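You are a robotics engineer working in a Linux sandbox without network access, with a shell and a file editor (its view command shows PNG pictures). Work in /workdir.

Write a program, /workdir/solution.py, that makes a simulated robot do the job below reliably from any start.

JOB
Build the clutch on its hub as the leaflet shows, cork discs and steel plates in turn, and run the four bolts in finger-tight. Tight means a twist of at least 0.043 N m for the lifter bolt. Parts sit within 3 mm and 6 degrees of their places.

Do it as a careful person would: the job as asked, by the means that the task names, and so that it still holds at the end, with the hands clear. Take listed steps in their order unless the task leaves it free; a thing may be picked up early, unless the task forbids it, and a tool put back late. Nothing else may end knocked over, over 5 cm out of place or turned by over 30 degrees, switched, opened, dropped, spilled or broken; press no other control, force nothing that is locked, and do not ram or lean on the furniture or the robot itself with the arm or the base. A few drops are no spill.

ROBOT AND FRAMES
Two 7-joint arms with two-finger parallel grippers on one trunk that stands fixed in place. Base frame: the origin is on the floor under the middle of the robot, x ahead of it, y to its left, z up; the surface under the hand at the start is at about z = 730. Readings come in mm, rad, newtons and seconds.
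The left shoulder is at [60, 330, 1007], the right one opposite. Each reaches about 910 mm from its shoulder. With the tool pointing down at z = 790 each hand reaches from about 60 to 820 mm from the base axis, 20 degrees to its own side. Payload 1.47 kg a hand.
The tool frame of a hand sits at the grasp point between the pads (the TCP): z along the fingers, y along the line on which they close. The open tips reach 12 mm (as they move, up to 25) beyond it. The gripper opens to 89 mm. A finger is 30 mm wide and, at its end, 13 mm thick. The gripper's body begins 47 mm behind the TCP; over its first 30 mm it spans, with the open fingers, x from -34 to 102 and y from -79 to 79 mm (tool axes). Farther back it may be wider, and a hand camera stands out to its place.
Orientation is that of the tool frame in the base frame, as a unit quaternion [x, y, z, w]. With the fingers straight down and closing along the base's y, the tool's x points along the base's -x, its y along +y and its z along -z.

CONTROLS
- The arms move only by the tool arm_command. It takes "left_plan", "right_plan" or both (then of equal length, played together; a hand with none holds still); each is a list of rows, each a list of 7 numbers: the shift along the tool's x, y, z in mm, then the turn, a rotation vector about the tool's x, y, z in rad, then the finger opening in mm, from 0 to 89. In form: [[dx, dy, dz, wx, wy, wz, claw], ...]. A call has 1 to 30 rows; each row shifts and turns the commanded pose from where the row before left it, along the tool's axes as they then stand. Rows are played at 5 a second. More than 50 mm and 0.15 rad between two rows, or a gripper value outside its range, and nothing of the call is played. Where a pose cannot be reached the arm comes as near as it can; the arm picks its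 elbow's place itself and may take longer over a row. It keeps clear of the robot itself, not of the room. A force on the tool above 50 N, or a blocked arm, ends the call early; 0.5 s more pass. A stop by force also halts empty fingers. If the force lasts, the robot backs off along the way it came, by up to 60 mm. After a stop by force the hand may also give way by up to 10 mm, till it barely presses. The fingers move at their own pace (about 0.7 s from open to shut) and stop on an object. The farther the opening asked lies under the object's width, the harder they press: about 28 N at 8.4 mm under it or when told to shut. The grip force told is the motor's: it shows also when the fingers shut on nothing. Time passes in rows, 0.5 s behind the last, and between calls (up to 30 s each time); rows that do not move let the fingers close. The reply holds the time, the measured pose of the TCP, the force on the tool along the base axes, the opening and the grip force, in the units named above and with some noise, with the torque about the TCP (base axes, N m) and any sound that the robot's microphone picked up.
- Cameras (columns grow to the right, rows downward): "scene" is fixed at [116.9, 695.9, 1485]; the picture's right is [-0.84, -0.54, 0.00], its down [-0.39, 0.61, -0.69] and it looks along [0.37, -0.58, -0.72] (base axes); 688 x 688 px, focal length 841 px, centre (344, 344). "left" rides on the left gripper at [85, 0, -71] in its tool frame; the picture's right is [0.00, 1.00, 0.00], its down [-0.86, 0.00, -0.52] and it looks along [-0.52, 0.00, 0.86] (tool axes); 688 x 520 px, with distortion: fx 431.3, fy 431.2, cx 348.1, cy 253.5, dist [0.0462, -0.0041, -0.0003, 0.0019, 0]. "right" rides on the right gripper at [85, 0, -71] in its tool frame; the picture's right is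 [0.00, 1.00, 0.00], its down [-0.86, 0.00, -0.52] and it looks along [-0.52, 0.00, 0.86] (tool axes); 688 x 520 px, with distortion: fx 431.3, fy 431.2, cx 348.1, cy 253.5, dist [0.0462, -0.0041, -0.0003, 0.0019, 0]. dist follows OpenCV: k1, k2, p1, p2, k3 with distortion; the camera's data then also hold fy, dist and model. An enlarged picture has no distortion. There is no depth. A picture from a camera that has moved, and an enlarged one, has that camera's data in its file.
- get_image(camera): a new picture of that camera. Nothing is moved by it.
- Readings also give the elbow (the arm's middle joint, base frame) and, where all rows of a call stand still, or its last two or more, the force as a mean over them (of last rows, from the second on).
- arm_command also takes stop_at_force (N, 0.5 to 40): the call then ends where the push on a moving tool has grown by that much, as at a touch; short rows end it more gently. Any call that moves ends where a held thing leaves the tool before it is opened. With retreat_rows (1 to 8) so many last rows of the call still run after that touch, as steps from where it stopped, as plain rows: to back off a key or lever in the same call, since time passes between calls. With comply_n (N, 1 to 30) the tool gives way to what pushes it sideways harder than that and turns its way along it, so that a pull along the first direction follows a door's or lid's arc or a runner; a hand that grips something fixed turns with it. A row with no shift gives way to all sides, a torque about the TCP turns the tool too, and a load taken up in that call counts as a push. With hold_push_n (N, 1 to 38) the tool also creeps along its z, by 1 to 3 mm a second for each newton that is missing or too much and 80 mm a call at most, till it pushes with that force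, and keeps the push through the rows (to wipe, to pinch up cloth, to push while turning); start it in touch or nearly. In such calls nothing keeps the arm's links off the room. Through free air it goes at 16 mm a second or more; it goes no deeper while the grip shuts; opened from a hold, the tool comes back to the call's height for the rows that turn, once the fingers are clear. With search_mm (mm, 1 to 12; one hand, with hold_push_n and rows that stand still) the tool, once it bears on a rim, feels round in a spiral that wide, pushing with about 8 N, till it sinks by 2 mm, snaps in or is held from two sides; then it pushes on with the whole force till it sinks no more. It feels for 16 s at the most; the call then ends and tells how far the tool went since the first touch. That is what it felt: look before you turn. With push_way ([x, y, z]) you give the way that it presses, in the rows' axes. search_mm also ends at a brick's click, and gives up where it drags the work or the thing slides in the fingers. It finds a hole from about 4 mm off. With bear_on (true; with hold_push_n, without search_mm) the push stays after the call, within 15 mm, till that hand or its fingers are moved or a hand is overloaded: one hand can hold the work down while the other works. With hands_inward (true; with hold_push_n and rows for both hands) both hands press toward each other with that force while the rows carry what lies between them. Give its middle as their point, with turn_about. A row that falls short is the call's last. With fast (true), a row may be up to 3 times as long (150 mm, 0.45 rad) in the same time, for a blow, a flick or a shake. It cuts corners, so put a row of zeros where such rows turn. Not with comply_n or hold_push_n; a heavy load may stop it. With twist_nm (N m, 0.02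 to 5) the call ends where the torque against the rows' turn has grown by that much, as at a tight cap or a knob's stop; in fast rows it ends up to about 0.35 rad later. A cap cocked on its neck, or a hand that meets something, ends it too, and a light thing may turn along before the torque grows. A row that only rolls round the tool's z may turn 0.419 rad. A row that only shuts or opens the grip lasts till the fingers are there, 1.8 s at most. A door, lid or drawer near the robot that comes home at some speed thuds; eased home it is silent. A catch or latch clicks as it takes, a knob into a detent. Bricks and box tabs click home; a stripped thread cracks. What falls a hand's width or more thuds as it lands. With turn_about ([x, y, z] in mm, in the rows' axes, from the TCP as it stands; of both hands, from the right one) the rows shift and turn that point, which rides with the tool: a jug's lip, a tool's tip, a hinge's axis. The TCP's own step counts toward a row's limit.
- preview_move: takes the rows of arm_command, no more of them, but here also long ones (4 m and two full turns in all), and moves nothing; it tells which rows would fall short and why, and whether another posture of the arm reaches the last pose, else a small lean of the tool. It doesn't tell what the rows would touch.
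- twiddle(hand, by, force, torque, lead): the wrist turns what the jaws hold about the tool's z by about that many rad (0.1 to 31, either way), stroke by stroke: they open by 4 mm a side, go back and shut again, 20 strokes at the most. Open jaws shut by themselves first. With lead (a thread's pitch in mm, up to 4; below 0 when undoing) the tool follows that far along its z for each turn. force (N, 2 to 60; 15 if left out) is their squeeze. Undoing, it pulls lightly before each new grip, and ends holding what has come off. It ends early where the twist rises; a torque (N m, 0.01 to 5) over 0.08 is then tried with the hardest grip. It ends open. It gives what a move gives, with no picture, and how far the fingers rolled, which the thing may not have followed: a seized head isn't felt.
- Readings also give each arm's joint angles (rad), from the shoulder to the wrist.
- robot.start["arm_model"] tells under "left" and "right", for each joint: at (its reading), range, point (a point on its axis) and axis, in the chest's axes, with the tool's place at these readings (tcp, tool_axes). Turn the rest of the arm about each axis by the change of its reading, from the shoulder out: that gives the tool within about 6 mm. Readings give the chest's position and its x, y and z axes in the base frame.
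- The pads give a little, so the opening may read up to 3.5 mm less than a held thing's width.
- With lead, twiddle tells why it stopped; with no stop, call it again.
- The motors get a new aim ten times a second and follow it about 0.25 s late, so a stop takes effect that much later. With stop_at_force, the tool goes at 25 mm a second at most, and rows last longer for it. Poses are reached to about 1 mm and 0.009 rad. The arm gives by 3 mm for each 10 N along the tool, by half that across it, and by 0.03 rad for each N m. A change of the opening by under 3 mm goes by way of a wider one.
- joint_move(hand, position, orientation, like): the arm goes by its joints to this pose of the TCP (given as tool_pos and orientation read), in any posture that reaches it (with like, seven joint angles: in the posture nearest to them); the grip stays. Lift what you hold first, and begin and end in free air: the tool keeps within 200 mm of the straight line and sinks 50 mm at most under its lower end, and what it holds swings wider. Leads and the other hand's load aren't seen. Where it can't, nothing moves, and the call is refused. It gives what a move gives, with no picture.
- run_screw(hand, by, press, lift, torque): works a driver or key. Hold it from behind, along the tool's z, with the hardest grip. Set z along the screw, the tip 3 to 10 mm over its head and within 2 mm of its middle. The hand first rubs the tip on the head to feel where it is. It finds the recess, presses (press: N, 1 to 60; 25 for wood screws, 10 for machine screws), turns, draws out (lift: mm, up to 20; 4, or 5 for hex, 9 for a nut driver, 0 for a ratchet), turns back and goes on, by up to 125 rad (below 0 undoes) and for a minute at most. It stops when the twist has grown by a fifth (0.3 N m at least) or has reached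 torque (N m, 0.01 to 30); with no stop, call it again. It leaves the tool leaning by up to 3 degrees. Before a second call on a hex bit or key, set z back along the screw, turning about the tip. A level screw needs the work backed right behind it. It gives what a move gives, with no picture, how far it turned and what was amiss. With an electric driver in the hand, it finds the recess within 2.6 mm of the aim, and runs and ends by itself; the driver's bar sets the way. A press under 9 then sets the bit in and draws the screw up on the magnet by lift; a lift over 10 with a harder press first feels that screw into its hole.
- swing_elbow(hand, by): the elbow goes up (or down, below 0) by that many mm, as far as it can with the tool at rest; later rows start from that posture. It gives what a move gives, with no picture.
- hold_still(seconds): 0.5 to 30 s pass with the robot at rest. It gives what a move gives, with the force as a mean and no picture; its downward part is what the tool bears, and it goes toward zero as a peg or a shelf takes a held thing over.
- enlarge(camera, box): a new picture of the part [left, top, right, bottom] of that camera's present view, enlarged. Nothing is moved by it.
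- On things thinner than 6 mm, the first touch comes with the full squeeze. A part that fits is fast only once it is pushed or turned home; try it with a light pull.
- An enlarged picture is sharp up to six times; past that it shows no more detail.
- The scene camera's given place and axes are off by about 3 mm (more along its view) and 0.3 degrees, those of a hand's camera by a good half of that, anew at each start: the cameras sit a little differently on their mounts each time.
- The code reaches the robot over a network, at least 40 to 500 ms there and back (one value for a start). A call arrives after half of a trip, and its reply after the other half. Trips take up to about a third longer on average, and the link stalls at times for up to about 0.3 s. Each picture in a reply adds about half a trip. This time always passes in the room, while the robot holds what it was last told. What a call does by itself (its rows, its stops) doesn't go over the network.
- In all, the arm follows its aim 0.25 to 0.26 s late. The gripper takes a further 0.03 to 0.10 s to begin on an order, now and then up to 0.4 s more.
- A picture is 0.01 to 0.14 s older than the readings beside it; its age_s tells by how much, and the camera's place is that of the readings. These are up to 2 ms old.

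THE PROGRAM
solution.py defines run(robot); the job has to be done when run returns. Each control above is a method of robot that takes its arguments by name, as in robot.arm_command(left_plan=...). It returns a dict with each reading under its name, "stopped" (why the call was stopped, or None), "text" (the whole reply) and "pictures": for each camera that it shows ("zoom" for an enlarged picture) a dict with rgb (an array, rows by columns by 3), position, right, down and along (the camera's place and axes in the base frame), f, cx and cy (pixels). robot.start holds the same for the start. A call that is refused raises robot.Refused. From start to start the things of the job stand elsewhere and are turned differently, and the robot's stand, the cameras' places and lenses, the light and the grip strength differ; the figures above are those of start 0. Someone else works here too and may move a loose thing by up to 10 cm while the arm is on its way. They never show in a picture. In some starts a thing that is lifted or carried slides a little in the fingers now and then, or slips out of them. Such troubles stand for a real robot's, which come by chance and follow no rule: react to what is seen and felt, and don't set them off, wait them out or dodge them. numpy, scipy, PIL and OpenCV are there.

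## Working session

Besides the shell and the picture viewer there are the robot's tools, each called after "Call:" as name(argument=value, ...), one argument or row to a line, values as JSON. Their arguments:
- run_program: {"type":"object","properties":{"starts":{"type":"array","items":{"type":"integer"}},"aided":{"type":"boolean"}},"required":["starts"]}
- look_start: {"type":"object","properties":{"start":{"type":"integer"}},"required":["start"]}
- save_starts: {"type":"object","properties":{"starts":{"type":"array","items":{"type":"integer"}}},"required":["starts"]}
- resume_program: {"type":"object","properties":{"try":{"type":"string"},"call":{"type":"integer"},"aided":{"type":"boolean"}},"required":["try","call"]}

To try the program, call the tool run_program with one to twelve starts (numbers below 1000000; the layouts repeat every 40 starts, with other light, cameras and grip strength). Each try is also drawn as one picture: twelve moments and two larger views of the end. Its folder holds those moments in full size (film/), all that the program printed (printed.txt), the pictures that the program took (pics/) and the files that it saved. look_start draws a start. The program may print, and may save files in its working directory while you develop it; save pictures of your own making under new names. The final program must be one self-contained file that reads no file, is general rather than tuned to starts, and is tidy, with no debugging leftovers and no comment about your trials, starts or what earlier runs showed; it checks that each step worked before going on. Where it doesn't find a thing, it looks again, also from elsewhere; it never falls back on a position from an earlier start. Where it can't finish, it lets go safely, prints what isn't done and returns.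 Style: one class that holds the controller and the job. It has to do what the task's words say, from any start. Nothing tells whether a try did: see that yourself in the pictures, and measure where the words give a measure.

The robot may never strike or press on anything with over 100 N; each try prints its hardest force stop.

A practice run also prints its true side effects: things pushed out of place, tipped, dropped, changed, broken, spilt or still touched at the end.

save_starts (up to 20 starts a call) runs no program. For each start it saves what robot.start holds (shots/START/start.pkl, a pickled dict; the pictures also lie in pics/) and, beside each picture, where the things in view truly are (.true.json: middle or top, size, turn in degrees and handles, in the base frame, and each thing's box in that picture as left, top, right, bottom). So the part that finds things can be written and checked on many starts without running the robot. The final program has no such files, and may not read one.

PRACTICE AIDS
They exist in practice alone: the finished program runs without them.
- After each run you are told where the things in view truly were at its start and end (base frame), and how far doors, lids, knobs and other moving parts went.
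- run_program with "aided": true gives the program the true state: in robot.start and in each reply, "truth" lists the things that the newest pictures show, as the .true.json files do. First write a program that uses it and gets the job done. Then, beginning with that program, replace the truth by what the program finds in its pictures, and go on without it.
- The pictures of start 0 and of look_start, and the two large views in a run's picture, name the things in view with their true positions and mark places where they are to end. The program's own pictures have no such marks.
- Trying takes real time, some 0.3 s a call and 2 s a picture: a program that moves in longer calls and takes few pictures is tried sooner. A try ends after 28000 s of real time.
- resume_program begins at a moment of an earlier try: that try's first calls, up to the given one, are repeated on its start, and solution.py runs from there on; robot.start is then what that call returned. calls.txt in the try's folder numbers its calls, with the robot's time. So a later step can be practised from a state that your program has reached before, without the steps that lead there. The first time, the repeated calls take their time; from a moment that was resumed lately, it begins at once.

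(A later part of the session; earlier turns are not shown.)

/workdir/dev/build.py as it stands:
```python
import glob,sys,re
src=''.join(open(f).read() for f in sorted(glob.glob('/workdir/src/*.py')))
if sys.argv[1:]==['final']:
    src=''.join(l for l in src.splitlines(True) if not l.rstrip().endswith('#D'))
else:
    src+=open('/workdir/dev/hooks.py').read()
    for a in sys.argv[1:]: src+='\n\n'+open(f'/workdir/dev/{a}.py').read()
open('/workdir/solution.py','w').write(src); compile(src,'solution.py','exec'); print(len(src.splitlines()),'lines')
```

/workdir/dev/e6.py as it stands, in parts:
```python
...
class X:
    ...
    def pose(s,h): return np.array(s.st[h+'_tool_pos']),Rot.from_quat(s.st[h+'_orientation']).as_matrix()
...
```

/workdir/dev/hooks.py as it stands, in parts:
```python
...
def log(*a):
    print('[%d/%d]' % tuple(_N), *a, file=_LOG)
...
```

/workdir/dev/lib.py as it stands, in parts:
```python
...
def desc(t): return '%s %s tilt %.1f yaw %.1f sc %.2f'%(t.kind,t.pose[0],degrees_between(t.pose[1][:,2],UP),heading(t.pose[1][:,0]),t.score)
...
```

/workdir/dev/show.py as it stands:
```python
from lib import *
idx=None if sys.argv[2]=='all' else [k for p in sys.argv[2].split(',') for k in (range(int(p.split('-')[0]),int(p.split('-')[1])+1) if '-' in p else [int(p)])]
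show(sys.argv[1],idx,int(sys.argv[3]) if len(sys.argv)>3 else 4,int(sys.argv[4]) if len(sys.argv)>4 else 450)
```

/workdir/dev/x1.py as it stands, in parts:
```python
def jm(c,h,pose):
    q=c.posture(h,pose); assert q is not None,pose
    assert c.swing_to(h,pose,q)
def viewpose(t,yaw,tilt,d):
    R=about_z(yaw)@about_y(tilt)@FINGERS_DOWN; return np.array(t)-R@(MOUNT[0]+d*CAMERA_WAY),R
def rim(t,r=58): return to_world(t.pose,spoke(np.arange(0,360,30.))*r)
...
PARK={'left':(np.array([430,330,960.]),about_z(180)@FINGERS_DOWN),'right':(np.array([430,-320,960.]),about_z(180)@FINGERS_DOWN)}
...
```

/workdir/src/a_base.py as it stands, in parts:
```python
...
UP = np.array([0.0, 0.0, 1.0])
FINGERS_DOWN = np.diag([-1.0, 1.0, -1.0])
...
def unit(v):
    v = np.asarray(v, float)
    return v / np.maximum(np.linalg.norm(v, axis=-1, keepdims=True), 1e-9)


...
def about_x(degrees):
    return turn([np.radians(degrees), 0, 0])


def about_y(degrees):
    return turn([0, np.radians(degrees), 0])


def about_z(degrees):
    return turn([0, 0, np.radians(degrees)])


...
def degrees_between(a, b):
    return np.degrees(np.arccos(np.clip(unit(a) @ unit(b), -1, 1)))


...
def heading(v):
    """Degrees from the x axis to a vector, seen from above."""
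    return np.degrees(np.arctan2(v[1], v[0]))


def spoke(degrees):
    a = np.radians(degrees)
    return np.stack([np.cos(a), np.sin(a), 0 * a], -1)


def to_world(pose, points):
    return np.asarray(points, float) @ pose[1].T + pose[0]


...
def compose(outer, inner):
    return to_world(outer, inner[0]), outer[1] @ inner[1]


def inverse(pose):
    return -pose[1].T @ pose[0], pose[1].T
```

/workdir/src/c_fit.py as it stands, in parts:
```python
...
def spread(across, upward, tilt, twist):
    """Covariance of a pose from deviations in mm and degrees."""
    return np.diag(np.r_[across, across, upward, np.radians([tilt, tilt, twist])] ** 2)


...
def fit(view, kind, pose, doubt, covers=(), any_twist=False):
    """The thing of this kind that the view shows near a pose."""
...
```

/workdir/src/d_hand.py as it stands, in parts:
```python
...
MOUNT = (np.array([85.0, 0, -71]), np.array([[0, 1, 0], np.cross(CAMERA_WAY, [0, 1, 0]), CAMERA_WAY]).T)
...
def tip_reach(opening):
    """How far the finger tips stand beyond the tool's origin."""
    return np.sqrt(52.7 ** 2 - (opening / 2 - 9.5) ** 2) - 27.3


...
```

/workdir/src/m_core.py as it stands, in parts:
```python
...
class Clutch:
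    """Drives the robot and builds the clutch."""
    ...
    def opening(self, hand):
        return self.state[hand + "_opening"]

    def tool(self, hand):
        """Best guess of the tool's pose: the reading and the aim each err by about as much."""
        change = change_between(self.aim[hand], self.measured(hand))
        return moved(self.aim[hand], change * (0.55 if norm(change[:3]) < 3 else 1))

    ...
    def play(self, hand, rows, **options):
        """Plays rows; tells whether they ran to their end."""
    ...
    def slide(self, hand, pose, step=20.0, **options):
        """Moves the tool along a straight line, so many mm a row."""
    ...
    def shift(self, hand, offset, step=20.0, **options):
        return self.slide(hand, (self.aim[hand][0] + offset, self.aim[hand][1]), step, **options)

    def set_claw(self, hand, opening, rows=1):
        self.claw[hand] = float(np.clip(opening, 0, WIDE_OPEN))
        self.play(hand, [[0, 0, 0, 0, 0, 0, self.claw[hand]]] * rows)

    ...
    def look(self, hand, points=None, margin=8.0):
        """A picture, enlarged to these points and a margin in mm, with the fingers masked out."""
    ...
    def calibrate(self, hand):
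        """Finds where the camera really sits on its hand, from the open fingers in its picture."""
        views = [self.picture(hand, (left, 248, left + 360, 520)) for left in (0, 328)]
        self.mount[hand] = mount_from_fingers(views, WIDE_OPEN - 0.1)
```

View /workdir/view/a.png

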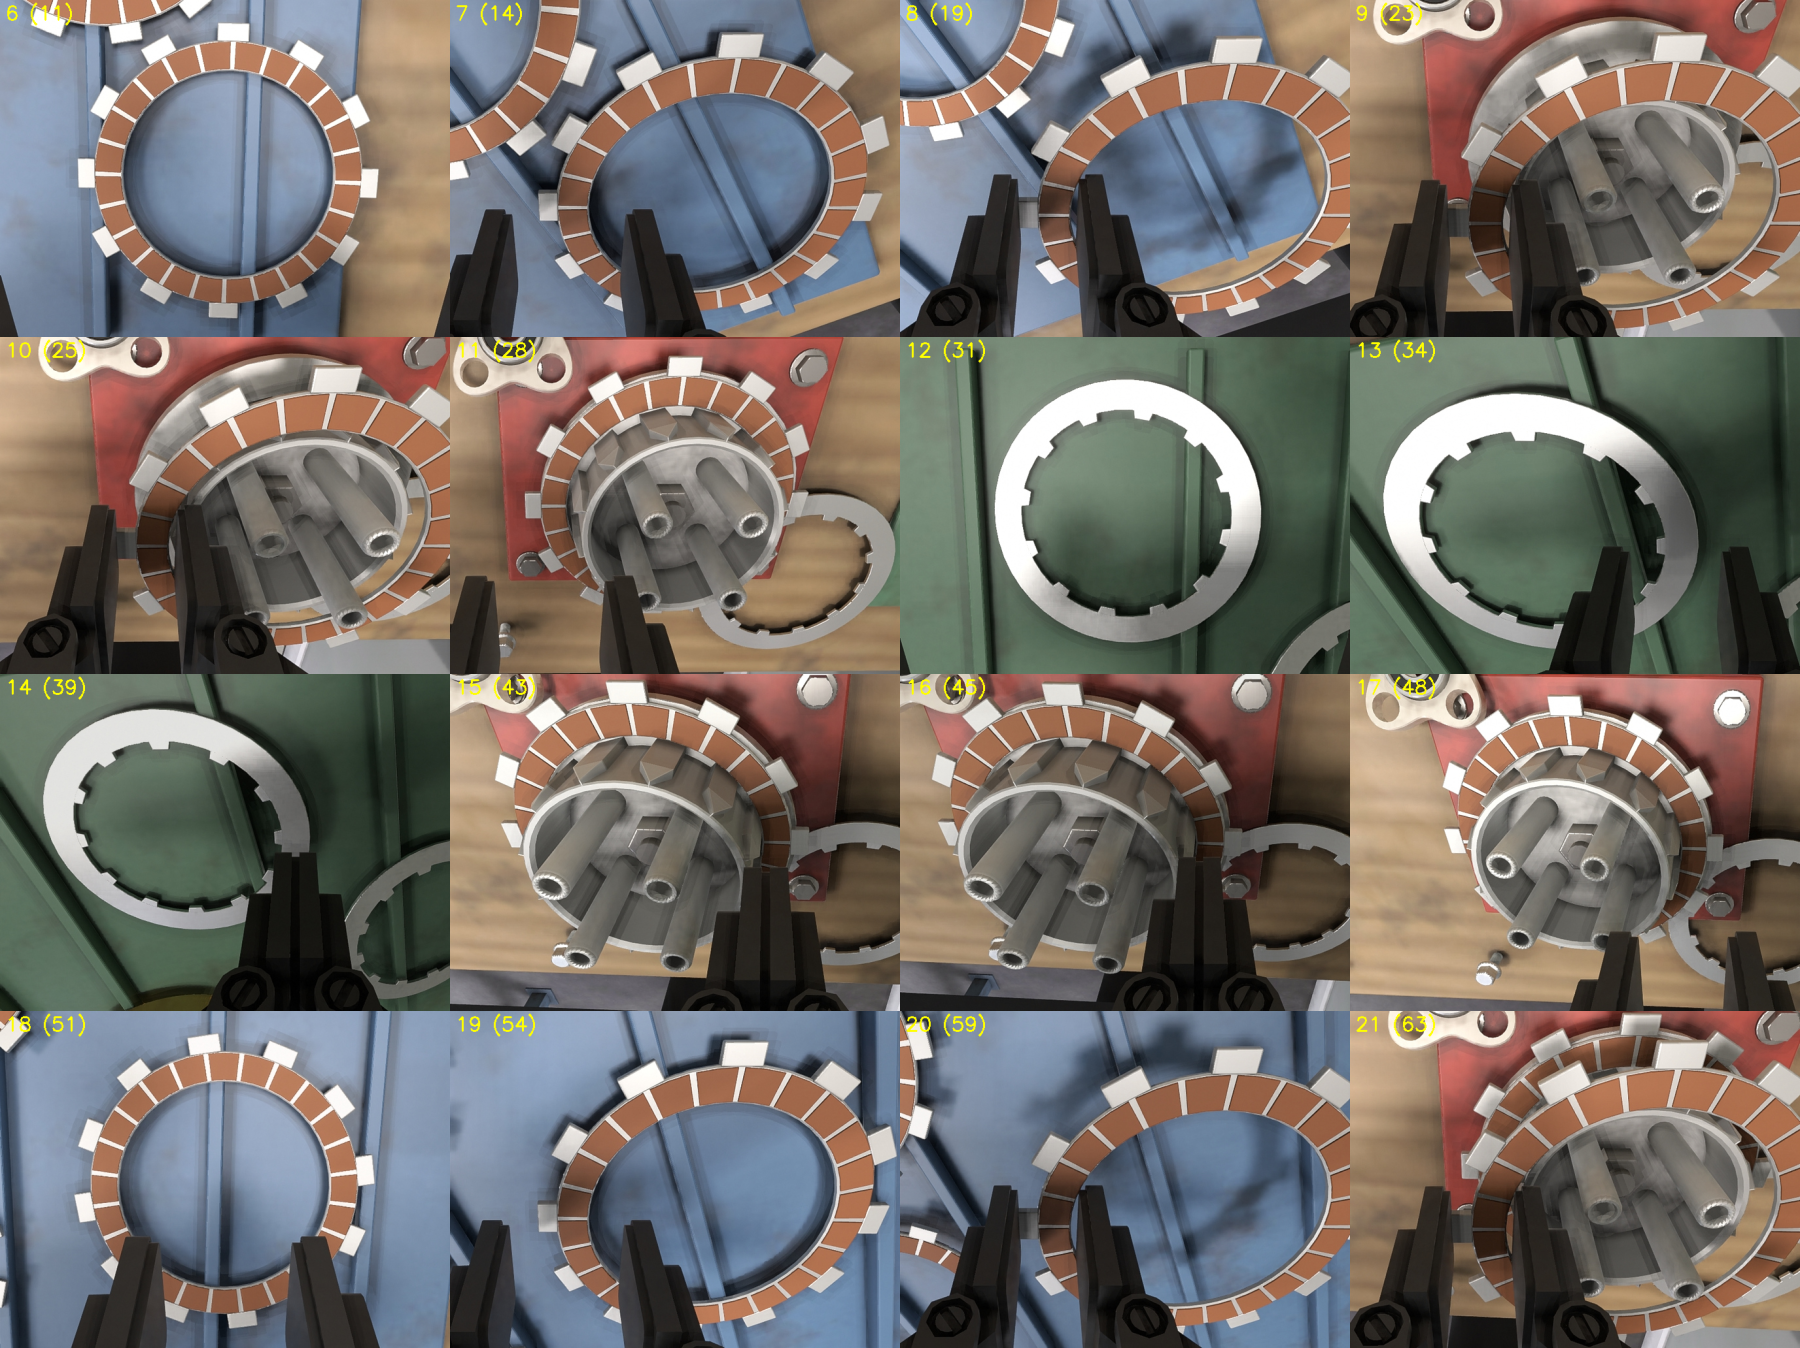

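```bash
cd /workdir && sed -i '/^def run(robot):/,$d' dev/x1.py && cat > dev/x2.py <<'E'
def run(robot):
    c=Clutch(robot); h='right'; jm(c,h,PARK[h]); c.calibrate(h); kind='steel'; mid,width=44.2,13.8
    def grasp(t,depth,way):
        k=max(range(0,360,30),key=lambda k:t.pose[1]@spoke(float(k))@way); u=t.pose[1]@spoke(float(k)); z=-t.pose[1][:,2]; R=np.array([np.cross(u,z),u,z]).T
        return t.pose[0]+mid*u+z*(depth-tip_reach(width)),R
    def see(t,s=1.5):
        v=c.look(h,rim(t)); t=fit(v,kind,t.pose,spread(s,s,s,s)); return t,compose(inverse(v.tool),t.pose)
    def find(p):
        jm(c,h,viewpose(p,200,10,200)); t=Record(kind=kind,pose=(np.array(p,float),np.eye(3))); return fit(c.look(h,rim(t,70)),kind,t.pose,spread(4,3,6,3),any_twist=True)
    def attempt(t,depth,closes,way,push=None,tilt=0):
        g=grasp(t,depth,way); g=compose(g,(np.zeros(3),about_x(tilt))); c.set_claw(h,width+9); jm(c,h,(g[0]+UP*15,g[1])); t,_=see(t,3); g=grasp(t,depth,way); g=compose(compose(g,(np.array([0,0,25.]),about_x(tilt))),(np.array([0,0,-25.]),np.eye(3)))
        c.slide(h,(g[0]+UP*4,g[1])); c.slide(h,g,1,stop_at_force=push or 3); t,L=see(t,1); f=c.state[h+'_force']
        d=tip_reach(width)-to_world(L,44.2*unit((np.array([0,0,25])-L[0])@L[1]*[1,1,0]))[2]; o=[]
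        for cl in closes: c.set_claw(h,cl); o.append((c.opening(h),c.state[h+'_finger_force']))
        c.shift(h,UP*6,3); t,L=see(t,3); log('depth want',depth,'true %.1f'%d,'F',f,'push',push,'tilt',tilt,o,'after',c.opening(h),L[0],'%.1f'%degrees_between(L[1][:,2],-UP),'%.2f'%t.score)
        return t,c.opening(h)>8
    def back(): c.shift(h,-UP*5,3); c.set_claw(h,width+9); c.shift(h,UP*40)
    way=unit([-.75,-.66,0]); t=find([563,-309,740]); log(desc(t)); log(t.pose[1][:,2]); way=np.array([.0,-1,0])
    t=find([481,-411,740]); way=np.array([0,1.,0])
    for depth,closes in ((3,[0]),(2,[0]),(1.2,[11,0]),(.6,[11,0]),(3,[11,0])):
        t,ok=attempt(t,depth,closes,way)
        if (depth,closes)!=(3,[11,0]): back(); t=find(t.pose[0])
    c.shift(h,UP*50); R=about_z(180)@FINGERS_DOWN; R=min((about_z(a)@FINGERS_DOWN for a in(0,180)),key=lambda R:-R[:,1]@c.aim[h][1][:,1]); 
    jm(c,h,(np.array([680,-340,800.]),R)); c.shift(h,-UP*38); c.shift(h,-UP*12,1.5,stop_at_force=3); c.set_claw(h,width+9); c.shift(h,UP*60)
    t=find([680,-384,730]); log(desc(t))
    for closes,push,tilt in (([0],3,0),([11,0],3,0),([11,0],10,0),([12.5,9,0],20,0),([11,0],4,6),([11,0],4,-6)):
        t,ok=attempt(t,4 if push<8 else 9,closes,way,push,tilt); back(); t=find(t.pose[0])
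E
python3 dev/build.py x1 x2
```

```text
757 lines
```

Call:
run_program(
  starts=[0],
)

```text
start 0: the program crashed; ended at 96 s after 76 calls; force stops 0; side effects: cl steel1 is still touched; picture: runs/015_start0/film.png
truly, at the start (base frame, mm): cork clutch disc middle [474.0, 383.0, 744.0], turned 106.0 degrees; steel clutch plate middle [481.0, -411.0, 741.0], turned -176.0 degrees; cork clutch disc middle [396.0, 196.0, 744.0], turned 178.0 degrees; steel clutch plate middle [370.0, -107.0, 738.0], turned -40.0 degrees; cork clutch disc middle [597.0, 355.0, 741.0], turned -44.0 degrees; steel clutch plate middle [563.0, -309.0, 741.0], turned -100.0 degrees; cork clutch disc middle [503.0, 240.0, 744.0], turned -172.0 degrees; gold pressure plate middle [418.0, -262.0, 749.0], turned 74.0 degrees; blue coil spring middle [515.0, -84.0, 741.0], turned -16.0 degrees; blue coil spring middle [641.0, -110.0, 747.0], turned 123.0 degrees; blue coil spring middle [672.0, 117.0, 741.0], turned -106.0 degrees; blue coil spring middle [618.0, 57.0, 747.0], turned -165.0 degrees; star plate middle [493.0, 38.0, 743.0], turned 93.0 degrees; lifter bolt middle [718.0, -96.0, 741.0], turned 109.0 degrees; lifter bolt middle [332.0, 49.0, 741.0], turned 38.0 degrees; lifter bolt middle [709.0, -281.0, 741.0], turned 83.0 degrees
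truly, at the end (base frame, mm): cork clutch disc middle [474.0, 383.0, 744.0], turned 106.0 degrees; steel clutch plate middle [480.0, -412.0, 796.0], turned -177.0 degrees; cork clutch disc middle [396.0, 196.0, 744.0], turned 178.0 degrees; steel clutch plate middle [370.0, -107.0, 738.0], turned -40.0 degrees; cork clutch disc middle [597.0, 355.0, 741.0], turned -44.0 degrees; steel clutch plate middle [563.0, -309.0, 741.0], turned -100.0 degrees; cork clutch disc middle [503.0, 240.0, 744.0], turned -172.0 degrees; gold pressure plate middle [418.0, -262.0, 748.0], turned 74.0 degrees; blue coil spring middle [515.0, -84.0, 741.0], turned -16.0 degrees; blue coil spring middle [641.0, -110.0, 747.0], turned 123.0 degrees; blue coil spring middle [672.0, 117.0, 741.0], turned -106.0 degrees; blue coil spring middle [618.0, 57.0, 747.0], turned -165.0 degrees; star plate middle [493.0, 38.0, 743.0], turned 93.0 degrees; lifter bolt middle [718.0, -96.0, 741.0], turned 109.0 degrees; lifter bolt middle [332.0, 49.0, 741.0], turned 38.0 degrees; lifter bolt middle [504.0, -25.0, 741.0], turned 7.0 degrees
Traceback (most recent call last):
  File "solution.py", line 754, in run
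    jm(c,h,(np.array([680,-340,800.]),R)); c.shift(h,-UP*38); c.shift(h,-UP*12,1.5,stop_at_force=3); c.set_claw(h,width+9); c.shift(h,UP*60)
    ~~^^^^^^^^^^^^^^^^^^^^^^^^^^^^^^^^^^^
  File "solution.py", line 679, in jm
    q=c.posture(h,pose); assert q is not None,pose
                                ^^^^^^^^^^^^^
AssertionError: (array([ 680., -340.,  800.]), array([[-1.,  0.,  0.],
       [ 0.,  1.,  0.],
       [ 0.,  0., -1.]]))
```

```bash
cd /workdir && cat runs/015_start0/log.txt | grep -v STOP | cut -c1-220
```

```text
[5/3] steel [ 562.42 -309.15  739.43] tilt 6.4 yaw -9.9 sc 0.80
[5/3] [0.   0.11 0.99]
[16/7] depth want 3 true 3.3 F [-0.6, 0.0, 0.0] push None tilt 0 [(13.8, 28.0)] after 13.8 [ -0.11 -44.3   21.88] 1.1 0.70
[30/11] depth want 2 true 2.4 F [-0.2, 0.4, 1.4] push None tilt 0 [(14.1, 27.8)] after 14.1 [ -1.29 -44.3   22.89] 0.6 0.69
[45/15] depth want 1.2 true 1.2 F [0.3, 0.7, -0.2] push None tilt 0 [(13.8, 7.6), (13.8, 28.0)] after 13.8 [ -0.52 -44.02  23.99] 0.5 0.68
[60/19] depth want 0.6 true 1.2 F [0.2, 0.2, -0.6] push None tilt 0 [(14.1, 7.0), (14.1, 28.3)] after 14.1 [ -1.61 -44.34  24.57] 0.5 0.70
[75/23] depth want 3 true 2.7 F [0.3, -0.3, -0.2] push None tilt 0 [(13.7, 6.9), (13.7, 27.3)] after 13.7 [  0.57 -44.01  22.81] 0.2 0.66
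```

```bash
cd /workdir && python3 - <<'E'
s=open('dev/x2.py').read()
a=s.index('    way=unit([-.75'); b=s.index('    for closes,push,tilt')
s=s[:a]+'''    way=np.array([1.,0,0]); R=about_z(-90)@FINGERS_DOWN; c.claw[h]=0
    jm(c,h,(np.array([715,-370,800.]),R)); c.shift(h,-UP*35); c.shift(h,-UP*15,1.5,stop_at_force=3); c.set_claw(h,width+9); c.shift(h,UP*60)
    t=find([671,-370,730]); log(desc(t))
'''+s[b:]
s=s.replace("jm(c,h,PARK[h]); c.calibrate(h);","c.mount[h]=(MOUNT[0]+MOUNT[1]@[.59,.6,4.92],MOUNT[1]);")
s=s.replace("(([0],3,0),([11,0],3,0),","(([11,0],3,0),([11,0],3,0),([0],3,0),")
open('dev/x2.py','w').write(s)
E
python3 dev/build.py x1 x2; tail -3 runs/015_start0/calls.txt | cut -c1-150
```

```text
752 lines
74 94.5 s arm_command
75 94.5 s enlarge
76 96.0 s arm_command
```

Call:
resume_program(
  try="015_start0",
  call=76,
)

```text
start 0: the program ran to its end; ended at 209 s after 112 calls; force stops 0; side effects: none; picture: runs/016_start0/film.png
truly, at the start (base frame, mm): cork clutch disc middle [474.0, 383.0, 744.0], turned 106.0 degrees; steel clutch plate middle [481.0, -411.0, 741.0], turned -176.0 degrees; cork clutch disc middle [396.0, 196.0, 744.0], turned 178.0 degrees; steel clutch plate middle [370.0, -107.0, 738.0], turned -40.0 degrees; cork clutch disc middle [597.0, 355.0, 741.0], turned -44.0 degrees; steel clutch plate middle [563.0, -309.0, 741.0], turned -100.0 degrees; cork clutch disc middle [503.0, 240.0, 744.0], turned -172.0 degrees; gold pressure plate middle [418.0, -262.0, 749.0], turned 74.0 degrees; blue coil spring middle [515.0, -84.0, 741.0], turned -16.0 degrees; blue coil spring middle [641.0, -110.0, 747.0], turned 123.0 degrees; blue coil spring middle [672.0, 117.0, 741.0], turned -106.0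 degrees; blue coil spring middle [618.0, 57.0, 747.0], turned -165.0 degrees; star plate middle [493.0, 38.0, 743.0], turned 93.0 degrees; lifter bolt middle [718.0, -96.0, 741.0], turned 109.0 degrees; lifter bolt middle [332.0, 49.0, 741.0], turned 38.0 degrees; lifter bolt middle [709.0, -281.0, 741.0], turned 83.0 degrees
truly, at the end (base frame, mm): cork clutch disc middle [474.0, 383.0, 744.0], turned 106.0 degrees; steel clutch plate middle [697.0, -366.0, 731.0], turned 94.0 degrees; cork clutch disc middle [396.0, 196.0, 744.0], turned 178.0 degrees; steel clutch plate middle [370.0, -107.0, 738.0], turned -40.0 degrees; cork clutch disc middle [597.0, 355.0, 741.0], turned -44.0 degrees; steel clutch plate middle [561.0, -310.0, 741.0], turned -101.0 degrees; cork clutch disc middle [503.0, 240.0, 744.0], turned -172.0 degrees; gold pressure plate middle [416.0, -262.0, 748.0], turned 73.0 degrees; blue coil spring middle [515.0, -84.0, 741.0], turned -16.0 degrees; blue coil spring middle [641.0, -110.0, 747.0], turned 123.0 degrees; blue coil spring middle [672.0, 117.0, 741.0], turned -106.0 degrees; blue coil spring middle [618.0, 57.0, 747.0], turned -165.0 degrees; star plate middle [493.0, 38.0, 743.0], turned 93.0 degrees; lifter bolt middle [718.0, -96.0, 741.0], turned 109.0 degrees; lifter bolt middle [332.0, 49.0, 741.0], turned 38.0 degrees; lifter bolt middle [709.0, -281.0, 741.0], turned 83.0 degrees
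```

```bash
cd /workdir && cat runs/016_start0/log.txt | grep -v STOP | cut -c1-220
```

```text
[7/1] steel [ 670.98 -370.9   731.84] tilt 3.3 yaw 3.6 sc 0.84
[17/4] depth want 4 true -1.3 F [0.6, -0.2, 0.2] push 3 tilt 0 [(10.9, 0.1), (0.0, 23.0)] after 0.0 [  0.16 -42.84  26.7 ] 0.0 0.79
[32/8] depth want 4 true -1.1 F [0.5, -0.4, 0.3] push 3 tilt 0 [(11.0, 0.0), (0.0, 21.8)] after 0.0 [  0.47 -44.02  29.09] 0.2 0.78
[46/12] depth want 4 true -1.3 F [0.3, -1.2, 1.6] push 3 tilt 0 [(0.0, 22.1)] after 0.0 [  0.55 -43.72  29.98] 0.3 0.77
[61/16] depth want 9 true 0.1 F [0.8, -0.7, 9.2] push 10 tilt 0 [(10.8, 0.0), (0.1, 21.8)] after 0.1 [ -0.3  -39.86  26.5 ] 0.6 0.80
[77/20] depth want 9 true -0.5 F [-6.5, -1.3, 14.0] push 20 tilt 0 [(11.8, 0.2), (7.6, 0.1), (0.2, 22.6)] after 0.2 [ -0.02 -43.33  27.53] 0.4 0.73
[92/24] depth want 4 true -1.9 F [0.6, 0.7, 6.8] push 4 tilt 6 [(11.2, 0.0), (0.0, 21.5)] after 0.0 [  1.08 -46.7   32.19] 5.9 0.72
[107/28] depth want 4 true -2.6 F [-0.1, 0.3, 0.0] push 4 tilt -6 [(11.2, 0.1), (0.0, 22.5)] after 0.0 [  0.85 -43.56  29.67] 6.3 0.76
```

```bash
cd /workdir && python3 - <<'E'
s=open('dev/x2.py').read()
a=s.index('    def attempt(')
s=s[:a]+'''    def attempt(t,closes,way,push,pitch=0):
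        t.pose=(t.pose[0],about_z(heading(t.pose[1][:,0])))
        def G(t):
            t.pose=(np.r_[t.pose[0][:2],730],about_z(heading(t.pose[1][:,0]))); g=grasp(t,0,way); return compose(compose(g,(np.array([0,0,25.]),about_y(pitch))),(np.array([0,0,-25.]),np.eye(3)))
        g=G(t); c.set_claw(h,width+7); jm(c,h,(g[0]+UP*15,g[1])); t,_=see(t,3); g=G(t)
        c.slide(h,(g[0]+UP*(2.5+abs(pitch)*.22),g[1])); c.play(h,[[0,0,0,0,0,0,c.claw[h]]]*6,hold_push_n=push); t,L=see(t,1); f=c.state[h+'_force']; c.look(h,to_world(c.tool(h),[0,0,25]),22)
        d=tip_reach(width)-to_world(L,44.2*unit((np.array([0,0,25])-L[0])@L[1]*[1,1,0]))[2]; o=[]
        for cl in closes: c.claw[h]=cl; c.play(h,[[0,0,0,0,0,0,cl]]*3,hold_push_n=push); o.append((c.opening(h),c.state[h+'_finger_force'],c.state[h+'_force'][2]))
        c.look(h,to_world(c.tool(h),[0,0,25]),22)
        c.shift(h,UP*8,3); t,L=see(t,3); log('true %.1f'%d,'F',f,'push',push,'pitch',pitch,o,'after',c.opening(h),L[0],'%.1f'%degrees_between(L[1][:,2],-UP),'%.2f'%t.score)
        return t,c.opening(h)>8
    def back(): c.shift(h,-UP*4,3); c.set_claw(h,width+9); c.shift(h,UP*40)
    way=np.array([1.,0,0]); t=find([697,-366,730]); log(desc(t))
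    for closes,push,pitch in (([11,0],4,0),([11,0],10,0),([0],10,0),([11,0],25,0),([0],25,0),([11,0],8,15)):
        t,ok=attempt(t,closes,way,push,pitch); back(); t=find(t.pose[0])
'''
open('dev/x2.py','w').write(s)
E
python3 dev/build.py x1 x2; tail -1 runs/016_start0/calls.txt | cut -c1-150
```

```text
754 lines
188 208.8 s enlarge
```

Call:
resume_program(
  try="016_start0",
  call=188,
)

```text
start 0: the program crashed; ended at 217 s after 0 calls; force stops 0; side effects: none; picture: runs/017_start0/film.png
truly, at the start (base frame, mm): cork clutch disc middle [474.0, 383.0, 744.0], turned 106.0 degrees; steel clutch plate middle [481.0, -411.0, 741.0], turned -176.0 degrees; cork clutch disc middle [396.0, 196.0, 744.0], turned 178.0 degrees; steel clutch plate middle [370.0, -107.0, 738.0], turned -40.0 degrees; cork clutch disc middle [597.0, 355.0, 741.0], turned -44.0 degrees; steel clutch plate middle [563.0, -309.0, 741.0], turned -100.0 degrees; cork clutch disc middle [503.0, 240.0, 744.0], turned -172.0 degrees; gold pressure plate middle [418.0, -262.0, 749.0], turned 74.0 degrees; blue coil spring middle [515.0, -84.0, 741.0], turned -16.0 degrees; blue coil spring middle [641.0, -110.0, 747.0], turned 123.0 degrees; blue coil spring middle [672.0, 117.0, 741.0], turned -106.0 degrees; blue coil spring middle [618.0, 57.0, 747.0], turned -165.0 degrees; star plate middle [493.0, 38.0, 743.0], turned 93.0 degrees; lifter bolt middle [718.0, -96.0, 741.0], turned 109.0 degrees; lifter bolt middle [332.0, 49.0, 741.0], turned 38.0 degrees; lifter bolt middle [709.0, -281.0, 741.0], turned 83.0 degrees
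truly, at the end (base frame, mm): cork clutch disc middle [474.0, 383.0, 744.0], turned 106.0 degrees; steel clutch plate middle [695.0, -364.0, 731.0], turned 90.0 degrees; cork clutch disc middle [396.0, 196.0, 744.0], turned 178.0 degrees; steel clutch plate middle [370.0, -107.0, 738.0], turned -40.0 degrees; cork clutch disc middle [597.0, 355.0, 741.0], turned -44.0 degrees; steel clutch plate middle [560.0, -312.0, 741.0], turned -101.0 degrees; cork clutch disc middle [503.0, 240.0, 744.0], turned -172.0 degrees; gold pressure plate middle [415.0, -263.0, 748.0], turned 73.0 degrees; blue coil spring middle [515.0, -84.0, 741.0], turned -16.0 degrees; blue coil spring middle [641.0, -110.0, 747.0], turned 123.0 degrees; blue coil spring middle [672.0, 117.0, 741.0], turned -106.0 degrees; blue coil spring middle [618.0, 57.0, 747.0], turned -165.0 degrees; star plate middle [493.0, 38.0, 743.0], turned 93.0 degrees; lifter bolt middle [718.0, -96.0, 741.0], turned 109.0 degrees; lifter bolt middle [332.0, 49.0, 741.0], turned 38.0 degrees; lifter bolt middle [709.0, -281.0, 741.0], turned 83.0 degrees
Traceback (most recent call last):
  File "solution.py", line 732, in run
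    c=Clutch(robot); h='right'; c.mount[h]=(MOUNT[0]+MOUNT[1]@[.59,.6,4.92],MOUNT[1]); kind='steel'; mid,width=44.2,13.8
  File "solution.py", line 673, in init2
    init(self, robot)
    ~~~~^^^^^^^^^^^^^
  File "solution.py", line 533, in __init__
    self.arms = {hand: self.read_arm(hand) for hand in HANDS}
                       ~~~~~~~~~~~~~^^^^^^
  File "solution.py", line 544, in read_arm
    chest, points = np.array(self.state["chest position"], float), np.array(model["point"], float)
                             ~~~~~~~~~~^^^^^^^^^^^^^^^^^^
KeyError: 'chest position'
```

```bash
cd /workdir && cat runs/017_start0/log.txt | cut -c1-220; cd dev; python3 show.py 017 4,5,10,11,22,23 3 600
```

```text
Traceback (most recent call last):
  File "/workdir/dev/show.py", line 3, in <module>
    show(sys.argv[1],idx,int(sys.argv[3]) if len(sys.argv)>3 else 4,int(sys.argv[4]) if len(sys.argv)>4 else 450)
    ~~~~^^^^^^^^^^^^^^^^^^^^^^^^^^^^^^^^^^^^^^^^^^^^^^^^^^^^^^^^^^^^^^^^^^^^^^^^^^^^^^^^^^^^^^^^^^^^^^^^^^^^^^^^^
  File "/workdir/dev/lib.py", line 34, in show
    V=runviews(run,idx); ims=[]
  File "/workdir/dev/lib.py", line 23, in runviews
    out={}; f=open(glob.glob(f'/workdir/runs/{run}*/views.pk')[0] if not os.path.exists(f'/workdir/runs/{run}') else f'/workdir/runs/{run}/views.pk','rb')
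                   ~~~~~~~~~~~~~~~~~~~~~~~~~~~~~~~~~~~~~~~~~~~^^^
IndexError: list index out of range
```

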